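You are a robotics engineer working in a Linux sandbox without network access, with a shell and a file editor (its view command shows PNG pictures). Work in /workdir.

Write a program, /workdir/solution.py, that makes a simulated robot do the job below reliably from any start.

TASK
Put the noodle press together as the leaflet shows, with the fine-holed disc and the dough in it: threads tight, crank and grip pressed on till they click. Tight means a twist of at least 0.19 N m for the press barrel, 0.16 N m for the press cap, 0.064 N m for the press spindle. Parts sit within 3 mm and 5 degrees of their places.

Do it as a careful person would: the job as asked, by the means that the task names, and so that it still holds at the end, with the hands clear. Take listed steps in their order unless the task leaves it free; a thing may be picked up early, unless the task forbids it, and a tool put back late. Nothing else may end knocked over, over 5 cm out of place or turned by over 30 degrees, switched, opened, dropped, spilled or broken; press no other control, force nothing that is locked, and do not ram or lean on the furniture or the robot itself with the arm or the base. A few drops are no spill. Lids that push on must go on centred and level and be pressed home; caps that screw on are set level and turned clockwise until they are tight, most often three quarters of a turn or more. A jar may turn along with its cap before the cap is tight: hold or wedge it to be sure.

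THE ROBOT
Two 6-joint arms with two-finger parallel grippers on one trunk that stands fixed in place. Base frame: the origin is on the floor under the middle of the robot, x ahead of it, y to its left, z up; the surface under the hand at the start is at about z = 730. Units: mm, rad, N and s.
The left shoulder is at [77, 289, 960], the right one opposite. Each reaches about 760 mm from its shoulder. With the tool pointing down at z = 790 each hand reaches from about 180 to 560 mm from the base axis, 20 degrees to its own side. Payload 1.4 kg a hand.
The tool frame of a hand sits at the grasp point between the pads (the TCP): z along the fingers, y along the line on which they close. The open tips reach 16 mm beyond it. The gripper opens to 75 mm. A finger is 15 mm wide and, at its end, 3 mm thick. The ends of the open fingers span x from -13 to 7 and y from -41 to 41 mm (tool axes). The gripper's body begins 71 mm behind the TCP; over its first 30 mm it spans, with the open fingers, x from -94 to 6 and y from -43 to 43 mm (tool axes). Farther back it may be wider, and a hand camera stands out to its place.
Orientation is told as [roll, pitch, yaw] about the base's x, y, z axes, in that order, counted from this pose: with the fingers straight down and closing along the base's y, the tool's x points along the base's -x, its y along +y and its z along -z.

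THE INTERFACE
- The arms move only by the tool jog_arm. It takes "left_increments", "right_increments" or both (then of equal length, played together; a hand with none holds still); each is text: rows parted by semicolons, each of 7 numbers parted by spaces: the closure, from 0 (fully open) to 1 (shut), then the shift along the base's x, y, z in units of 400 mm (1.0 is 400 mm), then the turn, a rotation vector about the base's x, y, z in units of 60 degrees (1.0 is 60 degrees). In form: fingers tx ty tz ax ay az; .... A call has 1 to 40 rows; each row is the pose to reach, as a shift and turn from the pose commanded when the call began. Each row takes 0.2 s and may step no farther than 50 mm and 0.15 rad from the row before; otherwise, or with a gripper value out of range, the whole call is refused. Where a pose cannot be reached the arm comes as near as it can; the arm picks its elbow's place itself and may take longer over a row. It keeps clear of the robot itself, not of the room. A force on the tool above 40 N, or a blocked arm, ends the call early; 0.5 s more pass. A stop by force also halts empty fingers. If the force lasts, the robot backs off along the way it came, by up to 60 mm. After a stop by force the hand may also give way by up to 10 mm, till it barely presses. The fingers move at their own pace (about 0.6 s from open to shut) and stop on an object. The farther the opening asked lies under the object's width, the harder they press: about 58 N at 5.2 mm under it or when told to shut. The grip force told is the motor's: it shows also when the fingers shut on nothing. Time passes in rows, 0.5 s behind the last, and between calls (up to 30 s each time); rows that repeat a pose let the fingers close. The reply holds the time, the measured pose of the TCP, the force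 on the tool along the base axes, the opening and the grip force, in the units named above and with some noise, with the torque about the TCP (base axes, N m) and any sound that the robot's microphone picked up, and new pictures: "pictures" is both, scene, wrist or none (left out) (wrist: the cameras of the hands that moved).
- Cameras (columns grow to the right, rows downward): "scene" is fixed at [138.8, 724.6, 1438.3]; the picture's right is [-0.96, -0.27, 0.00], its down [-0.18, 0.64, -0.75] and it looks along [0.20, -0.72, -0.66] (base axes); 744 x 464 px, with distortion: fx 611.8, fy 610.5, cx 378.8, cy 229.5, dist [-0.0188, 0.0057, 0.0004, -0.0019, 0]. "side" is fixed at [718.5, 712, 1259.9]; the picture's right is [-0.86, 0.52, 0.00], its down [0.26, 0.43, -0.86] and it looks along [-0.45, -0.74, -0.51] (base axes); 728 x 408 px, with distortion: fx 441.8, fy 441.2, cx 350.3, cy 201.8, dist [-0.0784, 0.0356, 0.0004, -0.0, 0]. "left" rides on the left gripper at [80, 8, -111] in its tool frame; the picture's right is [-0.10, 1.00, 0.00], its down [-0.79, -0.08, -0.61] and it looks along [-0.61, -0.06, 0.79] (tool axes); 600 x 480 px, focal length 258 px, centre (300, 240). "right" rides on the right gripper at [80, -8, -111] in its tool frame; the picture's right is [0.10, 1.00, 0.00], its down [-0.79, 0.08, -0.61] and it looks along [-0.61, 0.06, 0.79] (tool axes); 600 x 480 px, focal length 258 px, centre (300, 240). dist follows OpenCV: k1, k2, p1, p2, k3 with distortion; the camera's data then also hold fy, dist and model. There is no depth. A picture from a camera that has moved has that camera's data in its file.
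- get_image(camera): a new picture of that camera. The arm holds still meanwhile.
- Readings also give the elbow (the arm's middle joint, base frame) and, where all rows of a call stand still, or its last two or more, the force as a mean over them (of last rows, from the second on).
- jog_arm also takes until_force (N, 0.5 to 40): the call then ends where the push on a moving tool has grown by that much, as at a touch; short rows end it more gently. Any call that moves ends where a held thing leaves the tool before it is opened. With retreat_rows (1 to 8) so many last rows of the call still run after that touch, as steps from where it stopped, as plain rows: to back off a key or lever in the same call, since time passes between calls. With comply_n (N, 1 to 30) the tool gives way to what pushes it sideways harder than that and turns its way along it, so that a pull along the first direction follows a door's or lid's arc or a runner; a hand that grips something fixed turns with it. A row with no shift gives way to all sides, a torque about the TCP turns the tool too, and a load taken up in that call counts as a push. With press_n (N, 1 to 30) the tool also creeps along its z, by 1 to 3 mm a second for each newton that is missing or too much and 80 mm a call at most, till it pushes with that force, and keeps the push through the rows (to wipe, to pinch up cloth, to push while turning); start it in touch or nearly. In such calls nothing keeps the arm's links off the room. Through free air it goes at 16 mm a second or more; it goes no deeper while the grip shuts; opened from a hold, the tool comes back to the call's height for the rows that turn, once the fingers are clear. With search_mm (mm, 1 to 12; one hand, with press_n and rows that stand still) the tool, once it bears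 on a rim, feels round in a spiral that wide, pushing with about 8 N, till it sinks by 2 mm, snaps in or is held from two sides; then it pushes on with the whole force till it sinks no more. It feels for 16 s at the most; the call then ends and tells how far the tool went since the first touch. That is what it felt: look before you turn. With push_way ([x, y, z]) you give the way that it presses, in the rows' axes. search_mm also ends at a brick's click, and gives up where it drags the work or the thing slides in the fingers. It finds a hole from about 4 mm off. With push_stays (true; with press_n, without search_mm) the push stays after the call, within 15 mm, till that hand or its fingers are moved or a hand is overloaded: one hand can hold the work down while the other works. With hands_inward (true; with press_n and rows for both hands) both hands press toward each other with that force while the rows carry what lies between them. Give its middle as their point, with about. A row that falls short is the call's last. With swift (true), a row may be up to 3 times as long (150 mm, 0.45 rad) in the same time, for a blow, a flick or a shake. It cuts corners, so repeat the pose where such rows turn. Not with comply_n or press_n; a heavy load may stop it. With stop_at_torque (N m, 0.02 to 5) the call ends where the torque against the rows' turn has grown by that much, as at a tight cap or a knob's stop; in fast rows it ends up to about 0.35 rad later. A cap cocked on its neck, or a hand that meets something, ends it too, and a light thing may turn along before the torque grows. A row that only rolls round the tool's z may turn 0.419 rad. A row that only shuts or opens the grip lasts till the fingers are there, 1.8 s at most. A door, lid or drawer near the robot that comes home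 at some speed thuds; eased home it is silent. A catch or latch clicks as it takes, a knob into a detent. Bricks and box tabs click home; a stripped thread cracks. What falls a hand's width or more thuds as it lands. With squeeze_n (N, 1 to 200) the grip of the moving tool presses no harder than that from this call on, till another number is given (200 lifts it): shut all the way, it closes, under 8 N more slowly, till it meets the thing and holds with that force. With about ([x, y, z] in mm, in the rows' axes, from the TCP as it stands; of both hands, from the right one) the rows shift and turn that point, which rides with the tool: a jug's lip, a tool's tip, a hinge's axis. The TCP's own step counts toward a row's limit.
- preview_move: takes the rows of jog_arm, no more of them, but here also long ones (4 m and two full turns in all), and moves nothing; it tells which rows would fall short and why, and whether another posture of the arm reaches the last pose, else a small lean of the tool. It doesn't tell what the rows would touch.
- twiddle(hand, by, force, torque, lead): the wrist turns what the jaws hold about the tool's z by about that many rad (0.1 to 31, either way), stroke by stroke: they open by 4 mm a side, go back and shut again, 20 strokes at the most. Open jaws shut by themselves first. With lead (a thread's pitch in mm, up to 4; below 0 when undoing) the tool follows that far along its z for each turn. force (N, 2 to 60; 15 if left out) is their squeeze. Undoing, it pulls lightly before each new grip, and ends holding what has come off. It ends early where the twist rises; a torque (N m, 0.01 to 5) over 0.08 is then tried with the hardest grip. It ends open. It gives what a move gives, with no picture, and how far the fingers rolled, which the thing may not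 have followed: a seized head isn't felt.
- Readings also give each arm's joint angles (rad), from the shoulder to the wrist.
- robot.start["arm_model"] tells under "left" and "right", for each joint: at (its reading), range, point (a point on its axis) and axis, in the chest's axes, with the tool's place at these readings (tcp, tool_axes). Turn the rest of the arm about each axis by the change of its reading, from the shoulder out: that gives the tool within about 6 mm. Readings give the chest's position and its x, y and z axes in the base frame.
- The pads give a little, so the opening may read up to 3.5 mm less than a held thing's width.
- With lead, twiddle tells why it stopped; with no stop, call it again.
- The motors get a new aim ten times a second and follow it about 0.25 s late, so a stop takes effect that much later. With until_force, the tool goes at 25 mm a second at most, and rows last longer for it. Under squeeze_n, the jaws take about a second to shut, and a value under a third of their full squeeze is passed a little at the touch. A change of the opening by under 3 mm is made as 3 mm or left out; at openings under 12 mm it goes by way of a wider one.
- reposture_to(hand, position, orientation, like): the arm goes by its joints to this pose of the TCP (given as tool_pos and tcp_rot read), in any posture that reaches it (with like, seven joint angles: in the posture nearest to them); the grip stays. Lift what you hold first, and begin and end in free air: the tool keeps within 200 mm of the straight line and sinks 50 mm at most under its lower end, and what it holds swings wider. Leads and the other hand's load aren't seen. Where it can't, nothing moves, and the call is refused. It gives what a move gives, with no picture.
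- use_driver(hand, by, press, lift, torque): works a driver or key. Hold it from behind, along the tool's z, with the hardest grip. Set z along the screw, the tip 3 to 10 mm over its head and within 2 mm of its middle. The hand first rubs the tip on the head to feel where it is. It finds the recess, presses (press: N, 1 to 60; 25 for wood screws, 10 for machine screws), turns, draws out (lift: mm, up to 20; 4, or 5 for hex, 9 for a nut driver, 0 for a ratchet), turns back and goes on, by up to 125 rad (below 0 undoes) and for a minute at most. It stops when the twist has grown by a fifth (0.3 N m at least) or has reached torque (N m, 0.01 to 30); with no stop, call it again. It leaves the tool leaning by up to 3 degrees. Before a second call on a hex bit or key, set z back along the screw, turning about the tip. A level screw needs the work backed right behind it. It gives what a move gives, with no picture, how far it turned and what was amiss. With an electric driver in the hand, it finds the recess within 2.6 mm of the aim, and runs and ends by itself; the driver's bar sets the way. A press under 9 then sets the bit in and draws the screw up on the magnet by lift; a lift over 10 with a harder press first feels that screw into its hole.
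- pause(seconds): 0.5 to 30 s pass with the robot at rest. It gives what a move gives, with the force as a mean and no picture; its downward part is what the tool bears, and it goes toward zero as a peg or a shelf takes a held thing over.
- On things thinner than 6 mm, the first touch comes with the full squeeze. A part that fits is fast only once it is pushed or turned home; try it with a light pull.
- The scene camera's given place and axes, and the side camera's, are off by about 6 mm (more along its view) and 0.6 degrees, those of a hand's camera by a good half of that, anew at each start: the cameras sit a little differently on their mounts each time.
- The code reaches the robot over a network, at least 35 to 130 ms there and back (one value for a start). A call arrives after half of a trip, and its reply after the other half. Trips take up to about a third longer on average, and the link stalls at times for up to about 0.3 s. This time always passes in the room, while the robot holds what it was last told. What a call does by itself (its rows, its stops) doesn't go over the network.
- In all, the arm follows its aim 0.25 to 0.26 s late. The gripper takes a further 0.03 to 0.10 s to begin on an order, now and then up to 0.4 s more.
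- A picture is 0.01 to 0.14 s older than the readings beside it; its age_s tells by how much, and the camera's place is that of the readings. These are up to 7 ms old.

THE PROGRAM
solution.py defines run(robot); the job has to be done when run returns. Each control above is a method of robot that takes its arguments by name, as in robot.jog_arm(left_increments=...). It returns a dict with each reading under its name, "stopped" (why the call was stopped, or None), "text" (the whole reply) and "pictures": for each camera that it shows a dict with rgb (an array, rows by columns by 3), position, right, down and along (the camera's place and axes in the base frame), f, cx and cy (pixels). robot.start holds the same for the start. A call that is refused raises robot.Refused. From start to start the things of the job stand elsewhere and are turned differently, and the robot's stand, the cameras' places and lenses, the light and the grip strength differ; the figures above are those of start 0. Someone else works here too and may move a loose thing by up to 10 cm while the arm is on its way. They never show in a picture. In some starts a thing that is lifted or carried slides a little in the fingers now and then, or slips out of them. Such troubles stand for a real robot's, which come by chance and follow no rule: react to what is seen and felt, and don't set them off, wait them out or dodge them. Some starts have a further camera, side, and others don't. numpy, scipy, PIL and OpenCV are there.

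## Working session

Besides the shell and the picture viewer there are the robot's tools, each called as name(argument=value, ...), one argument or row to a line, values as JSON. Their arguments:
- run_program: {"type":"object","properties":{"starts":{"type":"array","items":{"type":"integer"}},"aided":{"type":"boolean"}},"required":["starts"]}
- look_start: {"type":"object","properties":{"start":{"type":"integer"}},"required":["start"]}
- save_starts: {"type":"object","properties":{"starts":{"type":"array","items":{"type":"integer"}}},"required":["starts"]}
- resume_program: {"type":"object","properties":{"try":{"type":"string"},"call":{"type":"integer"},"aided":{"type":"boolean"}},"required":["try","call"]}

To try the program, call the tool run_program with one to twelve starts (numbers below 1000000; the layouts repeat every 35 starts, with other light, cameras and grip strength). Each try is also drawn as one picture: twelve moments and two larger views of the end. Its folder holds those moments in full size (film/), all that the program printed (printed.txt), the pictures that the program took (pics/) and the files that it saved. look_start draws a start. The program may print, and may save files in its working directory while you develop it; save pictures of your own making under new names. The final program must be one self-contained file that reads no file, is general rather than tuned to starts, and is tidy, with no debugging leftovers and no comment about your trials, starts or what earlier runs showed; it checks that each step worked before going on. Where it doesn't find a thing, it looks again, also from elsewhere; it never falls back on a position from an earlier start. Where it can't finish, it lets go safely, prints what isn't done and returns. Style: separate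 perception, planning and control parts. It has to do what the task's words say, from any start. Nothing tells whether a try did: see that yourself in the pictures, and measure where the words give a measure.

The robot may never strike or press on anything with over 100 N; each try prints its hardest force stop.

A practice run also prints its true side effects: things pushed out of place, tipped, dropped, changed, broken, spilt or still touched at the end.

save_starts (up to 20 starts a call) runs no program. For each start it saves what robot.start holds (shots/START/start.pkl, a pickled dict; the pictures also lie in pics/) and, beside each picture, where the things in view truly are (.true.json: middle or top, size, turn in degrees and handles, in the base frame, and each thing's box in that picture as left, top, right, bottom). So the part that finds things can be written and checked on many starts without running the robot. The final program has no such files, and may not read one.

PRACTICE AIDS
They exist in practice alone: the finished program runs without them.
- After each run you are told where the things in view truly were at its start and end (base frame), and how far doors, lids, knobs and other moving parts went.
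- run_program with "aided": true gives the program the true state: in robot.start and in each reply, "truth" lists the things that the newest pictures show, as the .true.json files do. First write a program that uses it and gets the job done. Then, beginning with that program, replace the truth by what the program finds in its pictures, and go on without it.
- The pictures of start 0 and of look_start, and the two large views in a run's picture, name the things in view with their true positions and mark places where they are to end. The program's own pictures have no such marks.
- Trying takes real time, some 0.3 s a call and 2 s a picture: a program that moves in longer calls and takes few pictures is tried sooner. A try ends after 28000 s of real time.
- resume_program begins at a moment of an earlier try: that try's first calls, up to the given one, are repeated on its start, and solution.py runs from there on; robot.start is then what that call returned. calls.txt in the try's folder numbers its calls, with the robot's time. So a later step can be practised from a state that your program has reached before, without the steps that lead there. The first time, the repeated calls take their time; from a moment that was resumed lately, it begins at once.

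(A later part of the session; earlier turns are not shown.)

run_program(
  starts=[737,746,762,744,758,740,748,755,763,767],
  aided=true,
)

```text
start 737: the program ran to its end; ended at 1348 s after 690 calls; force stops 0; side effects: none; picture: runs/046_start737/film.png
truly, at the start (base frame, mm): fine-holed disc middle [379.0, 135.0, 753.0], turned -90.0 degrees; dough roll middle [682.0, 134.0, 766.0], turned -21.0 degrees; press piston middle [608.0, -34.0, 754.0], turned 61.0 degrees; press barrel middle [449.0, -332.0, 767.0], turned 73.0 degrees; press cap middle [337.0, -105.0, 757.0], turned -108.0 degrees; press spindle middle [559.0, -410.0, 801.0], turned -90.0 degrees; press crank middle [449.0, -415.0, 764.0], turned -90.0 degrees; wooden crank grip middle [464.0, -502.0, 753.0], turned -178.0 degrees; ribbon disc middle [379.0, 220.0, 753.0], turned -90.0 degrees; blue parts board middle [469.0, -120.0, 753.0], turned -90.0 degrees; press ring middle [509.0, -90.0, 751.0], turned -90.0 degrees; star disc middle [379.0, 50.0, 753.0], turned -90.0 degrees
truly, at the end (base frame, mm): fine-holed disc middle [339.0, -206.0, 747.0], turned -112.0 degrees; dough roll middle [339.0, -207.0, 789.0], turned -54.0 degrees; press piston middle [338.0, -206.0, 842.0], turned 74.0 degrees; press barrel middle [339.0, -207.0, 804.0], turned -177.0 degrees; press cap middle [339.0, -207.0, 864.0], turned 56.0 degrees; press spindle middle [339.0, -207.0, 916.0], turned -48.0 degrees; press crank middle [320.0, -224.0, 978.0], turned -138.0 degrees; wooden crank grip middle [300.0, -242.0, 990.0], turned -140.0 degrees; ribbon disc middle [379.0, 220.0, 753.0], turned -90.0 degrees; press ring middle [341.0, -157.0, 751.0], turned -93.0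 degrees; star disc middle [379.0, 50.0, 753.0], turned -90.0 degrees; blue parts board middle [469.0, -120.0, 753.0], turned -90.0 degrees
Trouble with the crank: the right hand was stopped (the crank slipped out).
The noodle press is put together.

start 746: the program ran to its end; ended at 1414 s after 710 calls; force stops 0; side effects: none; picture: runs/046_start746/film.png
truly, at the start (base frame, mm): fine-holed disc middle [329.0, 235.0, 753.0], turned -90.0 degrees; dough roll middle [640.0, 63.0, 770.0], turned 113.0 degrees; press piston middle [569.0, 290.0, 754.0], turned -8.0 degrees; press barrel middle [310.0, 27.0, 767.0], turned 100.0 degrees; press cap middle [273.0, -290.0, 757.0], turned -137.0 degrees; press spindle middle [509.0, -310.0, 801.0], turned -90.0 degrees; press crank middle [399.0, -315.0, 764.0], turned -90.0 degrees; wooden crank grip middle [515.0, 33.0, 753.0], turned -98.0 degrees; star disc middle [329.0, 150.0, 753.0], turned -90.0 degrees; blue parts board middle [419.0, -20.0, 753.0], turned -90.0 degrees; press ring middle [459.0, 10.0, 751.0], turned -90.0 degrees; ribbon disc middle [329.0, 320.0, 753.0], turned -90.0 degrees
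truly, at the end (base frame, mm): fine-holed disc middle [309.0, -182.0, 747.0], turned -22.0 degrees; dough roll middle [310.0, -182.0, 789.0], turned -175.0 degrees; press piston middle [310.0, -182.0, 842.0], turned -107.0 degrees; press barrel middle [311.0, -182.0, 804.0], turned 56.0 degrees; press cap middle [311.0, -182.0, 864.0], turned 80.0 degrees; press spindle middle [311.0, -182.0, 916.0], turned -65.0 degrees; press crank middle [288.0, -194.0, 978.0], turned -153.0 degrees; wooden crank grip middle [264.0, -206.0, 990.0], turned 35.0 degrees; ribbon disc middle [329.0, 320.0, 753.0], turned -90.0 degrees; star disc middle [329.0, 150.0, 753.0], turned -90.0 degrees; press ring middle [328.0, -136.0, 751.0], turned -110.0 degrees
Trouble with the piston: there is no free way for the right hand.
While freeing the hands: there is no free way for the right hand.
The noodle press is put together.

start 762: the program ran to its end; ended at 1655 s after 863 calls; force stops 0; side effects: none; picture: runs/046_start762/film.png
truly, at the start (base frame, mm): fine-holed disc middle [379.0, 85.0, 753.0], turned -90.0 degrees; dough roll middle [690.0, 6.0, 755.0], turned -92.0 degrees; press piston middle [485.0, 227.0, 754.0], turned -135.0 degrees; press barrel middle [624.0, -255.0, 767.0], turned -40.0 degrees; press cap middle [605.0, -537.0, 757.0], turned 169.0 degrees; press spindle middle [559.0, -460.0, 801.0], turned -90.0 degrees; press crank middle [449.0, -465.0, 764.0], turned -90.0 degrees; wooden crank grip middle [278.0, -98.0, 747.0], turned -173.0 degrees; star disc middle [379.0, 0.0, 753.0], turned -90.0 degrees; ribbon disc middle [379.0, 170.0, 753.0], turned -90.0 degrees; press ring middle [509.0, -140.0, 751.0], turned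 -90.0 degrees; blue parts board middle [469.0, -170.0, 753.0], turned -90.0 degrees
truly, at the end (base frame, mm): fine-holed disc middle [334.0, -228.0, 747.0], turned -132.0 degrees; dough roll middle [332.0, -228.0, 789.0], turned -36.0 degrees; press piston middle [333.0, -228.0, 842.0], turned 171.0 degrees; press barrel middle [333.0, -227.0, 804.0], turned -16.0 degrees; press cap middle [333.0, -227.0, 864.0], turned 26.0 degrees; press spindle middle [333.0, -227.0, 916.0], turned -66.0 degrees; press crank middle [310.0, -237.0, 978.0], turned -158.0 degrees; wooden crank grip middle [285.0, -247.0, 990.0], turned -161.0 degrees; press ring middle [338.0, -178.0, 751.0], turned -96.0 degrees; ribbon disc middle [379.0, 169.0, 753.0], turned -90.0 degrees; blue parts board middle [469.0, -171.0, 753.0], turned -90.0 degrees
Trouble with the dough: the dough sits so askew in the fingers that its place is out of reach.
Trouble with the crank: the right hand was stopped (the crank slipped out).
The noodle press is put together.

start 744: the program ran to its end; ended at 1457 s after 731 calls; force stops 0; side effects: none; picture: runs/046_start744/film.png
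truly, at the start (base frame, mm): fine-holed disc middle [329.0, 135.0, 753.0], turned -90.0 degrees; dough roll middle [475.0, 155.0, 783.0], turned 60.0 degrees; press piston middle [263.0, 56.0, 754.0], turned 82.0 degrees; press barrel middle [593.0, -222.0, 767.0], turned -138.0 degrees; press cap middle [263.0, -291.0, 757.0], turned 59.0 degrees; press spindle middle [509.0, -410.0, 801.0], turned -90.0 degrees; press crank middle [399.0, -415.0, 764.0], turned -90.0 degrees; wooden crank grip middle [549.0, -145.0, 753.0], turned -63.0 degrees; star disc middle [329.0, 50.0, 753.0], turned -90.0 degrees; press ring middle [459.0, -90.0, 751.0], turned -90.0 degrees; ribbon disc middle [329.0, 220.0, 753.0], turned -90.0 degrees; blue parts board middle [419.0, -120.0, 753.0], turned -90.0 degrees
truly, at the end (base frame, mm): fine-holed disc middle [343.0, -194.0, 747.0], turned -29.0 degrees; dough roll middle [341.0, -194.0, 789.0], turned 20.0 degrees; press piston middle [342.0, -194.0, 842.0], turned 50.0 degrees; press barrel middle [342.0, -194.0, 804.0], turned 34.0 degrees; press cap middle [342.0, -194.0, 864.0], turned -40.0 degrees; press spindle middle [342.0, -194.0, 916.0], turned -59.0 degrees; press crank middle [320.0, -206.0, 978.0], turned -152.0 degrees; wooden crank grip middle [296.0, -218.0, 990.0], turned -136.0 degrees; ribbon disc middle [329.0, 220.0, 753.0], turned -90.0 degrees; press ring middle [357.0, -146.0, 751.0], turned -107.0 degrees; blue parts board middle [419.0, -120.0, 753.0], turned -90.0 degrees; star disc middle [329.0, 50.0, 753.0], turned -90.0 degrees
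Trouble with the spindle: the right hand was stopped (the spindle slipped out).
Trouble with the crank: the right hand was stopped (the crank slipped out).
The noodle press is put together.

start 758: the program ran to its end; ended at 1326 s after 644 calls; force stops 1, the hardest at 40 N; side effects: none; picture: runs/046_start758/film.png
truly, at the start (base frame, mm): fine-holed disc middle [329.0, 185.0, 753.0], turned -90.0 degrees; dough roll middle [638.0, 85.0, 760.0], turned 172.0 degrees; press piston middle [335.0, -70.0, 754.0], turned -42.0 degrees; press barrel middle [242.0, -200.0, 767.0], turned 8.0 degrees; press cap middle [498.0, -171.0, 757.0], turned -105.0 degrees; press spindle middle [509.0, -360.0, 801.0], turned -90.0 degrees; press crank middle [399.0, -365.0, 764.0], turned -90.0 degrees; wooden crank grip middle [301.0, -219.0, 753.0], turned -21.0 degrees; star disc middle [329.0, 100.0, 753.0], turned -90.0 degrees; blue parts board middle [419.0, -70.0, 753.0], turned -90.0 degrees; press ring middle [459.0, -40.0, 751.0], turned -90.0 degrees; ribbon disc middle [329.0, 270.0, 753.0], turned -90.0 degrees
truly, at the end (base frame, mm): fine-holed disc middle [326.0, -128.0, 747.0], turned 119.0 degrees; dough roll middle [325.0, -128.0, 789.0], turned 65.0 degrees; press piston middle [326.0, -128.0, 842.0], turned -52.0 degrees; press barrel middle [327.0, -129.0, 804.0], turned 26.0 degrees; press cap middle [327.0, -129.0, 864.0], turned 124.0 degrees; press spindle middle [327.0, -129.0, 916.0], turned -45.0 degrees; press crank middle [308.0, -146.0, 978.0], turned -138.0 degrees; wooden crank grip middle [288.0, -164.0, 990.0], turned -121.0 degrees; ribbon disc middle [329.0, 270.0, 753.0], turned -90.0 degrees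; star disc middle [329.0, 100.0, 753.0], turned -90.0 degrees; press ring middle [340.0, -81.0, 751.0], turned -106.0 degrees; blue parts board middle [419.0, -70.0, 753.0], turned -90.0 degrees
The noodle press is put together.

start 740: the program ran to its end; ended at 1282 s after 648 calls; force stops 0; side effects: none; picture: runs/046_start740/film.png
truly, at the start (base frame, mm): fine-holed disc middle [379.0, 235.0, 753.0], turned -90.0 degrees; dough roll middle [331.0, 52.0, 783.0], turned -142.0 degrees; press piston middle [472.0, 228.0, 754.0], turned -20.0 degrees; press barrel middle [291.0, -251.0, 767.0], turned 9.0 degrees; press cap middle [611.0, 23.0, 757.0], turned -90.0 degrees; press spindle middle [559.0, -310.0, 801.0], turned -90.0 degrees; press crank middle [449.0, -315.0, 764.0], turned -90.0 degrees; wooden crank grip middle [587.0, -212.0, 753.0], turned 50.0 degrees; star disc middle [379.0, 150.0, 753.0], turned -90.0 degrees; ribbon disc middle [379.0, 320.0, 753.0], turned -90.0 degrees; blue parts board middle [469.0, -20.0, 753.0], turned -90.0 degrees; press ring middle [509.0, 10.0, 751.0], turned -90.0 degrees
truly, at the end (base frame, mm): fine-holed disc middle [381.0, -171.0, 747.0], turned -112.0 degrees; dough roll middle [380.0, -172.0, 789.0], turned -176.0 degrees; press piston middle [381.0, -172.0, 842.0], turned -65.0 degrees; press barrel middle [381.0, -172.0, 804.0], turned 84.0 degrees; press cap middle [381.0, -172.0, 864.0], turned 63.0 degrees; press spindle middle [381.0, -172.0, 916.0], turned -62.0 degrees; press crank middle [359.0, -183.0, 978.0], turned -154.0 degrees; wooden crank grip middle [335.0, -195.0, 990.0], turned -110.0 degrees; ribbon disc middle [379.0, 320.0, 753.0],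 turned -90.0 degrees; star disc middle [379.0, 150.0, 753.0], turned -90.0 degrees; press ring middle [395.0, -124.0, 751.0], turned -106.0 degrees
Trouble with the crank: the right hand was stopped (the crank slipped out).
The noodle press is put together.

start 748: the program ran to its end; ended at 1257 s after 624 calls; force stops 0; side effects: none; picture: runs/046_start748/film.png
truly, at the start (base frame, mm): fine-holed disc middle [379.0, 235.0, 753.0], turned -90.0 degrees; dough roll middle [640.0, -82.0, 783.0], turned -168.0 degrees; press piston middle [642.0, 216.0, 754.0], turned -4.0 degrees; press barrel middle [475.0, -399.0, 767.0], turned 101.0 degrees; press cap middle [381.0, -127.0, 757.0], turned 164.0 degrees; press spindle middle [559.0, -310.0, 801.0], turned -90.0 degrees; press crank middle [449.0, -315.0, 764.0], turned -90.0 degrees; wooden crank grip middle [306.0, -170.0, 753.0], turned 102.0 degrees; star disc middle [379.0, 150.0, 753.0], turned -90.0 degrees; ribbon disc middle [379.0, 320.0, 753.0], turned -90.0 degrees; press ring middle [509.0, 10.0, 751.0], turned -90.0 degrees; blue parts board middle [469.0, -20.0, 753.0], turned -90.0 degrees
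truly, at the end (base frame, mm): fine-holed disc middle [338.0, -54.0, 747.0], turned -99.0 degrees; dough roll middle [338.0, -56.0, 789.0], turned -156.0 degrees; press piston middle [337.0, -54.0, 842.0], turned -37.0 degrees; press barrel middle [338.0, -54.0, 804.0], turned 55.0 degrees; press cap middle [338.0, -54.0, 864.0], turned 51.0 degrees; press spindle middle [338.0, -54.0, 916.0], turned -47.0 degrees; press crank middle [320.0, -72.0, 978.0], turned -135.0 degrees; wooden crank grip middle [301.0, -91.0, 990.0], turned -138.0 degrees; ribbon disc middle [379.0, 320.0, 753.0], turned -90.0 degrees; star disc middle [379.0, 150.0, 753.0], turned -90.0 degrees
Trouble with the barrel: the barrel is not where it was.
The noodle press is put together.

start 755: the program ran to its end; ended at 1307 s after 664 calls; force stops 0; side effects: none; picture: runs/046_start755/film.png
truly, at the start (base frame, mm): fine-holed disc middle [429.0, 285.0, 753.0], turned -90.0 degrees; dough roll middle [638.0, -18.0, 783.0], turned 142.0 degrees; press piston middle [356.0, 96.0, 754.0], turned 178.0 degrees; press barrel middle [467.0, 114.0, 767.0], turned 87.0 degrees; press cap middle [361.0, -34.0, 757.0], turned -130.0 degrees; press spindle middle [609.0, -260.0, 801.0], turned -90.0 degrees; press crank middle [499.0, -265.0, 764.0], turned -90.0 degrees; wooden crank grip middle [593.0, -360.0, 753.0], turned 34.0 degrees; star disc middle [429.0, 200.0, 753.0], turned -90.0 degrees; ribbon disc middle [429.0, 370.0, 753.0], turned -90.0 degrees; blue parts board middle [519.0, 30.0, 753.0], turned -90.0 degrees; press ring middle [559.0, 60.0, 751.0], turned -90.0 degrees
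truly, at the end (base frame, mm): fine-holed disc middle [379.0, -250.0, 747.0], turned -139.0 degrees; dough roll middle [380.0, -250.0, 789.0], turned 145.0 degrees; press piston middle [379.0, -250.0, 842.0], turned 48.0 degrees; press barrel middle [380.0, -250.0, 804.0], turned -140.0 degrees; press cap middle [380.0, -250.0, 864.0], turned 36.0 degrees; press spindle middle [380.0, -250.0, 916.0], turned -93.0 degrees; press crank middle [354.0, -249.0, 978.0], turned 176.0 degrees; wooden crank grip middle [328.0, -247.0, 990.0], turned -116.0 degrees; ribbon disc middle [429.0, 370.0, 753.0], turned -90.0 degrees; press ring middle [395.0, -203.0, 751.0], turned -108.0 degrees; star disc middle [429.0, 200.0, 753.0], turned -90.0 degrees; dish brush middle [-50.0, -648.0, 930.0], turned -180.0 degrees
Trouble with the crank: the right hand was stopped (the crank slipped out).
The noodle press is put together.

start 763: the program ran to its end; ended at 1319 s after 673 calls; force stops 0; side effects: none; picture: runs/046_start763/film.png
truly, at the start (base frame, mm): fine-holed disc middle [429.0, 185.0, 753.0], turned -90.0 degrees; dough roll middle [490.0, 236.0, 783.0], turned 10.0 degrees; press piston middle [431.0, -21.0, 754.0], turned 59.0 degrees; press barrel middle [434.0, -142.0, 767.0], turned 43.0 degrees; press cap middle [377.0, -363.0, 757.0], turned 143.0 degrees; press spindle middle [609.0, -360.0, 801.0], turned -90.0 degrees; press crank middle [499.0, -365.0, 764.0], turned -90.0 degrees; wooden crank grip middle [503.0, -153.0, 753.0], turned -170.0 degrees; star disc middle [429.0, 100.0, 753.0], turned -90.0 degrees; blue parts board middle [519.0, -70.0, 753.0], turned -90.0 degrees; press ring middle [559.0, -40.0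, 751.0], turned -90.0 degrees; ribbon disc middle [429.0, 270.0, 753.0], turned -90.0 degrees
truly, at the end (base frame, mm): fine-holed disc middle [385.0, -172.0, 747.0], turned -121.0 degrees; dough roll middle [385.0, -171.0, 789.0], turned -27.0 degrees; press piston middle [386.0, -172.0, 842.0], turned -9.0 degrees; press barrel middle [386.0, -172.0, 804.0], turned -118.0 degrees; press cap middle [386.0, -172.0, 864.0], turned 3.0 degrees; press spindle middle [386.0, -172.0, 916.0], turned -47.0 degrees; press crank middle [368.0, -189.0, 978.0], turned -137.0 degrees; wooden crank grip middle [348.0, -208.0, 990.0], turned -144.0 degrees; ribbon disc middle [429.0, 270.0, 753.0], turned -90.0 degrees; press ring middle [388.0, -122.0, 751.0], turned -92.0 degrees; star disc middle [429.0, 100.0, 753.0], turned -90.0 degrees
Trouble with the disc: the barrel is not where it was.
The noodle press is put together.

start 767: the program ran to its end; ended at 1348 s after 654 calls; force stops 0; side effects: none; picture: runs/046_start767/film.png
truly, at the start (base frame, mm): fine-holed disc middle [279.0, 185.0, 753.0], turned -90.0 degrees; dough roll middle [575.0, -127.0, 771.0], turned 10.0 degrees; press piston middle [566.0, 43.0, 748.0], turned 145.0 degrees; press barrel middle [204.0, -75.0, 767.0], turned 46.0 degrees; press cap middle [320.0, -36.0, 757.0], turned -99.0 degrees; press spindle middle [459.0, -360.0, 801.0], turned -90.0 degrees; press crank middle [349.0, -365.0, 764.0], turned -90.0 degrees; wooden crank grip middle [247.0, -339.0, 753.0], turned 132.0 degrees; star disc middle [279.0, 100.0, 753.0], turned -90.0 degrees; press ring middle [409.0, -40.0, 751.0], turned -90.0 degrees; blue parts board middle [369.0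, -70.0, 753.0], turned -90.0 degrees; ribbon disc middle [279.0, 270.0, 753.0], turned -90.0 degrees; noodle press leaflet middle [726.0, 54.0, 863.0], turned -90.0 degrees
truly, at the end (base frame, mm): fine-holed disc middle [327.0, -233.0, 747.0], turned -143.0 degrees; dough roll middle [326.0, -232.0, 789.0], turned 22.0 degrees; press piston middle [328.0, -232.0, 842.0], turned 123.0 degrees; press barrel middle [328.0, -233.0, 804.0], turned -170.0 degrees; press cap middle [328.0, -233.0, 864.0], turned 66.0 degrees; press spindle middle [328.0, -233.0, 916.0], turned -64.0 degrees; press crank middle [304.0, -242.0, 978.0], turned -158.0 degrees; wooden crank grip middle [279.0, -252.0, 990.0], turned -144.0 degrees; ribbon disc middle [279.0, 270.0, 753.0], turned -90.0 degrees; press ring middle [345.0, -186.0, 751.0], turned -110.0 degrees; star disc middle [279.0, 100.0, 753.0], turned -90.0 degrees; blue parts board middle [369.0, -70.0, 753.0], turned -90.0 degrees
Trouble with the crank: the right hand was stopped (the crank slipped out).
The noodle press is put together.
```

```bash
cd /workdir; cp -r src src_046; grep -n "Trouble\|While\|DROP" runs/046_start746/log.txt | cut -c1-200; n=$(grep -n "Trouble with the piston" runs/046_start746/log.txt | head -1 | cut -d: -f1); sed -n "$((n-25)),$((n+25))p" runs/046_start746/log.txt | cut -c1-190
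```

```text
197:316 PRINT Trouble with the piston: there is no free way for the right hand.
199:321 PRINT While freeing the hands: there is no free way for the right hand.
287    fit dough [ -0.3  -0.1 -19.8] [ 0.  -0.1 -0. ] m 0.48 s 0.63
287    fit ring [ 0.1 -0.  -0.3] [0.1 0.  0. ] m 0.71 s 0.95
287 inspect dough None dough [309, -180, 789] y-175 t180 [748, 830]; ring [326, -134, 751] y-110 t0 [742, 761]
287 MARK piston t 571 wall 1201
287 plan piston [('left', 30, 21, 10, [315, -165, 851], 1)]
290    fit piston [-5.6 -0.1 -1.2] [-0.  -0.1 -0.3] m 0.87 s 1.00
296    fit piston [ 0.2 -0.3 -0.3] [ 0.1 -1.4 -0. ] m 0.79 s 0.93
296    fit piston [ 0.2 -0.3 -0.3] [ 0.1 -1.4 -0. ] m 0.79 s 0.93
296 picked left pos [534.1 318.4 792.2] F [-1.2 -0.8 -2.6] T [-0.04 -0.04 -0.01] w 14.8 gf 25.9 [] piston [559, 290, 776] y-8 t2 [763, 789]
301    fit ring [-3.7 -0.6  2.3] [0.1 0.3 0.4] m 0.82 s 0.69
301    fit ring [ 0.3  4.4 -2.2] [0.2 1.4 1. ] m 0.59 s 0.87
301    fit piston [ 1.1  0.2 -1.6] [-0.1  1.4  0. ] m 0.69 s 0.93
301    fit ring [-0.2 -0.2 -0.4] [ 0.1  0.  -0.1] m 0.74 s 0.89
301   off [ 9.2  1.6 16.3] [   2.7    2.1 -165.5] F [-1.   2.1 -3. ] piston [311, -171, 888] y-87 t3 [874, 901]; barrel [309, -181, 804] y57 t0 [749, 859]
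306    fit piston [ 0.  -0.1 -0. ] [ 0. -0. -0.] m 0.73 s 0.93
306    fit ring [-0.9  1.4  0.1] [ 0.3  0.2 -0.2] m 0.78 s 0.78
306   off [ 2.9 -0.3  1.5] [   0.6    0.3 -165.3] F [-2.7  4.6 -1.9] piston [310, -177, 873] y-87 t1 [861, 886]; barrel [309, -181, 804] y57 t0 [749, 859]
311    fit piston [-0.1  0.   0.1] [-0.   0.1 -0. ] m 0.74 s 0.93
311    fit ring [-0.1  0.1  0.3] [0.3 0.1 0. ] m 0.77 s 0.79
311   off [ 0.3 -0.7  4. ] [   0.3   -0.2 -165.4] F [ 0.3  0.9 -0.4] piston [309, -180, 876] y-87 t1 [863, 888]; barrel [309, -181, 804] y57 t0 [749, 859]
311 MARK piston_over t 616 wall 1246
314    fit piston [-0.8  0.1 -0.1] [-0.   2.3  0. ] m 0.65 s 0.64
314    fit ring [-0.3  0.  -1.1] [ 0.3  0.3 -0.2] m 0.79 s 0.79
314   off [ 0.3  0.1 -7.5] [   3.1    1.  -165.1] F [ 0.4 -0.9  0.8] piston [309, -180, 863] y-87 t1 [850, 875]; barrel [309, -181, 804] y57 t0 [749, 859]
314 enter True left pos [ 312.7 -167.   882.5] F [ 0.4 -0.9  0.8] T [ 0.05  0.01 -0.02] w 14.8 gf 26.0 []
316 PRINT Trouble with the piston: there is no free way for the right hand.
317   push -0 right pos [ 208.4 -159.8  959. ] F [-0.8  1.  -0.6] T [ 0.08  0.02 -0.01] w 74.9 gf 0.1 []
321 PRINT While freeing the hands: there is no free way for the right hand.
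322   push -0 right pos [ 208.3 -158.4  961.6] F [ 0.1  0.4 -0.9] T [0.01 0.01 0.01] w 74.9 gf 0.1 []
324   push -0 left pos [ 312.9 -166.9  880.4] F [-1.7  2.8 -2.1] T [-0.06 -0.05  0.02] w 14.8 gf 25.3 []
327    fit piston [ 0.2 -0.1  1.1] [ 0.4 -2.7 -0.2] m 0.78 s 0.93
327    fit piston [ 0.2 -0.2  1.2] [ 0.4 -2.9 -0.2] m 0.78 s 0.93
330 set down [547. 318. 738.]
373 stock missing [] {'spare disc 1': ([308, 336, 747], 1.58), 'spare disc 2': ([317, 164, 748], 1.57), 'cap': ([284, -278, 755], 1.61), 'grip': ([509, 57, 755], 1.55), 'spindle': ([522, -28
373 plan piston [('left', 30, 21, 10, [315, -166, 851], 1)]
375    fit piston [-5.3 -0.3  0.6] [-0.  -0.1 -0.4] m 0.88 s 1.00
381    fit piston [ 0.7 -0.3 -0.7] [ 0.2 -1.6 -0.1] m 0.79 s 0.93
381    fit piston [ 0.9 -0.3 -1. ] [ 0.1 -2.2 -0.1] m 0.79 s 0.93
381 picked left pos [534.8 317.3 789.3] F [-0.3 -0.5 -3.7] T [-0.02 -0.07 -0.02] w 14.8 gf 27.5 [] piston [559, 289, 774] y-10 t2 [761, 787]
386    fit ring [-2.2 -0.7  2. ] [ 0.4  0.3 -0.3] m 0.80 s 0.67
386    fit ring [0.9 5.5 2.3] [0.3 0.1 1.1] m 0.65 s 0.89
386    fit piston [4.7 0.1 0.3] [ 0.6  1.8 -0.3] m 0.62 s 0.95
386    fit ring [-0.5 -0.2 -1.3] [0.  0.1 0. ] m 0.77 s 0.92
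386   off [10.   1.1 21.4] [   0.8    2.6 -179.4] F [-2.   5.7 -2.2] piston [311, -173, 890] y-106 t1 [878, 903]; barrel [309, -181, 804] y57 t0 [749, 859]
391    fit piston [-0.5  0.   1.1] [ 0.1 -0.7 -0. ] m 0.69 s 0.94
391    fit ring [-0.5  1.2  0.3] [0.2 0.3 0.2] m 0.77 s 0.81
391   off [ 0.7 -1.7  4.3] [  -0.8    0.2 -179.6] F [ 0.1 -0.1  0.3] piston [311, -181, 875] y-106 t0 [862, 887]; barrel [309, -181, 804] y57 t0 [749, 859]
396    fit piston [-0.3 -0.   0.8] [-0.   0.2  0. ] m 0.69 s 0.94
396    fit ring [0.3 0.1 1.4] [ 0.2  0.3 -0.1] m 0.79 s 0.80
396   off [ 0.   0.7 -1.2] [   0.7    0.4 -179.5] F [ 0.8 -0.4  0.2] piston [308, -179, 871] y-106 t1 [858, 883]; barrel [309, -181, 804] y57 t0 [749, 859]
399    fit piston [ 0.2  0.  -0.2] [ 0.  -0.1 -0. ] m 0.70 s 0.95
```

```bash
cd /workdir; cat src/60_mover.py src/70_job.py
```

```text
# =============================================================================
# Control: moving through the room, taking parts up and setting them down
# =============================================================================

class Trouble(Exception):
    """Something did not go as planned."""


class NoWay(Trouble):
    """No hand can take a part where it should go."""


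class Moved(Trouble):
    """A thing was found a little way off its place, so that the hand needs a new plan."""


@dataclass
class Cargo(Thing):
    """A part in a hand (its pose is in the tool's frame), the grasp by which it was taken, and how it lay."""

    name: str
    grasp: np.ndarray
    origin: Thing


class Mover:
    """Moves the hands through the room, and parts with them."""

    def __init__(self, robot, calibration, room, planner):
        self.room, self.planner = room, planner
        self.hands = {side: Hand(robot, side, calibration) for side in SIDES}

    def check(self, hand):
        """Raises Trouble if the hand's last move did not come to its end."""
        stopped = hand.reply["stopped"] or ("out of reach" if hand.fell_short else "")
        if hand.cargo and ("left the tool" in stopped or hand.opening < hand.hold.width - PARTS[hand.cargo.name].give - 6):
            stopped = "the %s slipped out" % hand.cargo.name
            self.room.put(hand.cargo.name, hand.cargo.origin)
            hand.cargo = None
        if stopped:
            raise Trouble("the %s hand was stopped (%s)" % (hand.side, stopped))

    def move(self, hand, tool, speed, **options):
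        """Takes the hand straight to a pose nearby."""
        path = hand.line(tool, speed)
        if hand.chain.room(path).min() < 0:
            raise Trouble("the %s hand cannot go straight on" % hand.side)
        hand.follow(path, **options)
        self.check(hand)

    def way_to(self, hand, tool, opening=None, wide=Room.WIDE):
        """Joint angles on a free way to a pose, or None; an empty hand is to take the opening meanwhile."""
        self.room.postures = {side: each.posture for side, each in self.hands.items()}
        if opening is not None:
            self.room.postures[hand.side].opening = max(opening, hand.opening)
        return self.room.route(hand.side, hand.chain.ik(tool), wide)

    def travel(self, hand, tool, opening=None, path=None):
        """Takes the hand to a pose on a free way. Where the robot's own guard bars that, it comes back and goes a wider way."""
        for wide in Room.WIDE + np.array([0, 14, 28]):
            start, path = hand.joints, self.way_to(hand, tool, opening, wide) if path is None else path
            if path is None:
                break
            hand.follow(path, None if opening is None else 1 - opening / FULL_OPENING)
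            if not hand.fell_short:
                return self.check(hand)
            hand.follow(np.vstack([start, path[:np.abs(path - hand.joints).max(1).argmin()]])[::-1])
            self.check(hand)
            path = None
        raise Trouble("there is no free way for the %s hand" % hand.side)

    def draw_off(self, hand, tool, speed=8):
        """Takes the hand straight toward a pose, as far as the arm can go."""
        path = hand.line(tool, speed)
        path = path[np.cumprod(hand.chain.room(path) > 0.04) > 0]
        if len(path) and hand.follow(path)["stopped"]:
            self.check(hand)

    def give_way(self, side):
        """Parks a hand if there is a free way, and tells whether it is parked."""
        hand = self.hands[side]
        tool = hand.chain.fk(self.planner.parked[side].q)
        if gap(hand.pose, tool)[0] < 20:
            return True
        path = self.way_to(hand, tool)
        if path is not None:
            self.travel(hand, tool, path=path)
        return path is not None

    def park(self, *sides):
        """Parks hands, in an order in which they get past each other."""
        for side in [side for side in sides if not self.give_way(side)]:
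            if not self.give_way(side):
                raise Trouble("there is no free way back for the %s hand" % side)

    def approach(self, hand, name, part, hold, grasp):
        """Brings the open hand round a part, after a last look at it."""
        thing = self.room.things[name]
        expected, middle = thing.pose, thing.middle
        self.travel(hand, withdrawn(expected @ grasp, self.planner.STAND_OFF), hold.jaws)
        belief = refit(thing, [hand.shot()])
        if belief.match < (0.4 if thing.shape.solids[0].steel else 0.5):
            raise Trouble("the %s is not where it was" % name)
        thing.pose = belief.pose
        tool = (unspun(thing.pose, expected) if part.round else thing.pose) @ grasp
        if np.linalg.norm(thing.middle - middle) > 16 or hand.chain.room(hand.line(tool, 6)).min() < 0.02:
            raise Moved("the %s has moved" % name)
        if np.linalg.norm(thing.middle - middle) > 5:
            self.move(hand, withdrawn(tool, self.planner.STAND_OFF), 8)
        self.move(hand, withdrawn(tool, 22), 15)
        hand.hold = hold
        self.move(hand, shifted(tool, -hold.dig * Z), 6, touch=hold.dig > 0)

    def grip(self, hand, name, part, hold, grasp):
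        self.approach(hand, name, part, hold, grasp)
        if part.give:
            hand.set_jaws(hold.width + 4, rows=3)
        hand.set_jaws(0, part.squeeze, 6)
        if not -4.4 - part.give < hand.opening - hold.width < 2:
            raise Trouble("the jaws closed to %.0f mm on the %s" % (hand.opening, name))

    def pick(self, name, transfer):
        hand, part = self.hands[transfer.side], PARTS[name]
        self.grip(hand, name, part, transfer.hold, transfer.grasp)
        held, shape = inverse(hand.pose) @ self.room.things[name].pose, SHAPES[name]
        held[1, 3] -= (held @ transfer.grasp)[1, 3]
        if part.give:
            shape = shape.squashed(held[1, :3], (hand.opening + 0.5) / transfer.hold.width)
        hand.cargo = Cargo(shape, held, name, transfer.grasp, self.room.take(name))
        self.move(hand, shifted(hand.pose, part.rise * Z), 8)
        if self.room.behind(place(hand.pose @ held, shape.corners)).min() < -20:
            self.draw_off(hand, withdrawn(hand.pose, self.planner.STAND_OFF))
        if self.look_in_hand(hand):
            self.draw_off(hand, shifted(hand.pose, 40 * Z))
            self.look_in_hand(hand)
        return hand

    @staticmethod
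    def look_in_hand(hand):
        """Finds how the cargo sits in the fingers, and tells whether it has swung far between them."""
        before = hand.cargo.pose
        hand.cargo.pose = inverse(hand.pose) @ refit_held(hand.pose, hand.cargo, hand.shot()).pose
        return gap(before, hand.cargo.pose)[1] > 0.25

    def let_go(self, hand, opening=None):
        """Opens the hand and draws it away."""
        hand.set_jaws(opening or hand.hold.jaws)
        hand.hold = hand.cargo = None
        self.draw_off(hand, withdrawn(hand.pose, self.planner.STAND_OFF))

    def set_down(self, hand, thing, release):
        """Sets the hand's cargo down to lie as thing; release is the tool's pose there if nothing has slid."""
        cargo = hand.cargo
        self.travel(hand, shifted(release @ inverse(cargo.pose @ cargo.grasp), PARTS[cargo.name].rise * Z))
        self.look_in_hand(hand)
        self.move(hand, shifted(release @ inverse(cargo.pose @ cargo.grasp), -3 * Z), 5, touch=True)
        self.room.put(cargo.name, thing)
        self.let_go(hand)

    def fetch(self, name, ends):
        """Takes a part up so that it can go to one of the end stands, if need be after setting it down anew."""
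        for _ in range(6):
            transfers = self.planner.transfers(name, ends) or self.planner.transfers(name, ends, tuple(self.room.things))
            if not transfers:
                raise NoWay("no hand can bring the %s to its place" % name)
            self.park(other_side(transfers[0].side))
            try:
                hand = self.pick(name, transfers[0])
            except Moved:
                continue
            if len(transfers) == 1:
                return hand, transfers[0]
            self.set_down(hand, Thing(SHAPES[name], transfers[0].goal), transfers[0].release)
        raise Trouble("the %s does not come to lie well" % name)

    def shift(self, name, ends):
        """Moves a part to one of the end stands."""
        hand, transfer = self.fetch(name, ends)
        self.set_down(hand, Thing(hand.cargo.origin.shape, transfer.goal), transfer.release)

    def put_back(self, hand):
        """Lifts the cargo clear of everything and lays it where it was taken from."""
        cargo, things = hand.cargo, self.room.things
        points = place(hand.pose @ cargo.pose, cargo.shape.corners)
        lifts = [lift for lift in (15, 40, 65) if all(self.room.from_thing(thing, points + lift * Z, 0.0) > 8 for thing in things.values())]
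        self.draw_off(hand, shifted(hand.pose, min(lifts, default=65) * Z))
        self.set_down(hand, cargo.origin, cargo.origin.pose @ cargo.grasp)

    def lay_down(self, hand):
        """Lowers the cargo till it rests on whatever is below, and lets it go."""
        cargo = hand.cargo
        points = place(hand.pose @ cargo.pose, cargo.shape.corners)
        hand.move(shifted(hand.pose, (self.room.floor(points) - points[:, 2]).max() * Z), 5, until_force=15)
        self.room.put(cargo.name, Thing(SHAPES[cargo.name], hand.pose @ cargo.pose))
        self.let_go(hand)

    def free_hands(self):
        """Lets go of what the hands grip, puts back what they carry or else lays it down, and parks them."""
        for unload in (self.put_back, self.put_back, self.lay_down):
            try:
                for hand in sorted(self.hands.values(), key=lambda hand: hand.cargo is not None):
                    hand.relax()
                    if hand.cargo:
                        unload(hand)
                    elif hand.hold:
                        self.let_go(hand)
                    self.give_way(hand.side)
                return self.park(*SIDES)
            except Trouble as trouble:
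                print("While freeing the hands: %s." % trouble)
        raise Trouble("the hands cannot be freed")
# =============================================================================
# The job
# =============================================================================

class Job:
    """Goes through the leaflet's steps, and looks round anew whenever one of them goes wrong."""

    ATTEMPTS = 8

    def __init__(self, robot):
        calibration = Calibration(robot.start)
        self.room = Room(calibration)
        self.grasps = GraspPlanner(self.room)
        self.sites = SitePlanner(self.room, self.grasps)
        self.mover = Mover(robot, calibration, self.room, self.grasps)
        self.scout = Scout(self.mover, calibration)
        self.fitter = Fitter(self.mover, self.scout, self.sites)
        self.steps, self.site = list(STEPS), None

    def run(self):
        try:
            self.find_things(self.steps, [step.name for step in self.steps], self.scout.first_survey())
            self.carry_on()
            print("The noodle press is put together.")
        except Exception as trouble:
            print("Giving up: %s. Not done: %s." % (trouble, ", ".join(step.name for step in self.steps) or "nothing"))
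            self.tidy_up()

    def carry_on(self):
        while self.steps:
            self.insist(self.steps[0])
            self.steps.pop(0)
        self.mover.park(*SIDES)

    def tidy_up(self):
        try:
            self.mover.free_hands()
        except Exception as trouble:
            print("While letting go: %s." % trouble)

    def find_things(self, steps, needed=(), shots=None):
        """Finds the press and the parts for these steps, and returns the names of those that are missing.

        It looks twice for any of them, and three times for the press and those needed.
        """
        for attempt in range(3):
            missing = self.scout.take_stock(shots or self.scout.survey(), ["ring"] + [step.name for step in steps])
            lacking, shots = [name for name in missing if name == "ring" or name in needed], None
            if not missing or attempt and not lacking:
                return missing
        raise Trouble("the %s is nowhere to be seen" % " and the ".join(lacking))

    def insist(self, step):
        for attempt in range(self.ATTEMPTS):
            try:
                if attempt:
                    self.recover(step)
                return self.do(step)
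            except Exception as trouble:
                print("Trouble with the %s: %s." % (step.name, trouble))
        raise Trouble("the %s could not be put on" % step.name)

    def recover(self, step):
        """Frees the hands and looks round. A part that has been over the press and lies nowhere else is taken to be on it."""
        fitter, name = self.fitter, step.name
        self.mover.free_hands()
        self.site = None
        if name in fitter.places and fitter.bears(step):
            return self.find_things(self.steps[1:])
        if name not in self.find_things(self.steps, {name} - fitter.offered) and self.lies_free(name):
            return fitter.note(name, None)
        if name in self.room.things:
            self.room.take(name)
        guess = at_height(places_for(step, fitter.places)[0], step.entry if step.thread else step.seat)
        fitter.note(name, fitter.places.get(name, guess))

    def lies_free(self, name):
        """Whether a part that was found lies neither on the press nor, if it is the disc, against it."""
        thing, ring = self.room.things[name], self.fitter.ring
        leans = name == "disc" and thing.pose[2, 2] < 0.98 and self.room.from_thing(ring, thing.middle[None], 0.0) < 25
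        return np.linalg.norm((thing.middle - ring.pose[:3, 3])[:2]) > 20 and not leans

    def do(self, step):
        if step.name not in self.fitter.places:
            self.prepare(step)
            self.fitter.set_on(step)
        elif step.thread or step.clicks:
            self.clear_round_press()
        self.fitter.secure(step)

    def prepare(self, step):
        """Makes room for the work and, as long as it is bare, brings the ring to where the step can be done."""
        ring = self.fitter.ring
        if "barrel" in self.fitter.places:
            return self.clear_round_press()
        self.site = self.clear_site() if self.site is None else self.site
        where = self.sites.spot_for_disc(self.site) if step.name == "disc" else self.site
        distance, angle = gap(where, ring.pose)
        if distance > 14 or angle > 0.14:
            self.mover.shift("ring", [self.grasps.stand("ring", where)])

    def clear_site(self):
        """Clears the best site that can be cleared, and returns it."""
        for site, in_the_way in self.sites.sites(STEPS[1:])[:5]:
            with suppress(NoWay):
                for name in self.sites.clearing_order(in_the_way):
                    self.mover.shift(name, self.sites.stands_aside(name, site))
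                return site
        raise Trouble("there is no room for the work")

    def clear_round_press(self):
        """Moves the loose parts out of the press's work space, as far as that can be done."""
        site = self.fitter.ring.pose
        for name in self.sites.intruders(site):
            if name in LOOSE:
                with suppress(NoWay):
                    self.mover.shift(name, self.sites.stands_aside(name, site))


def run(robot):
    Job(robot).run()
```

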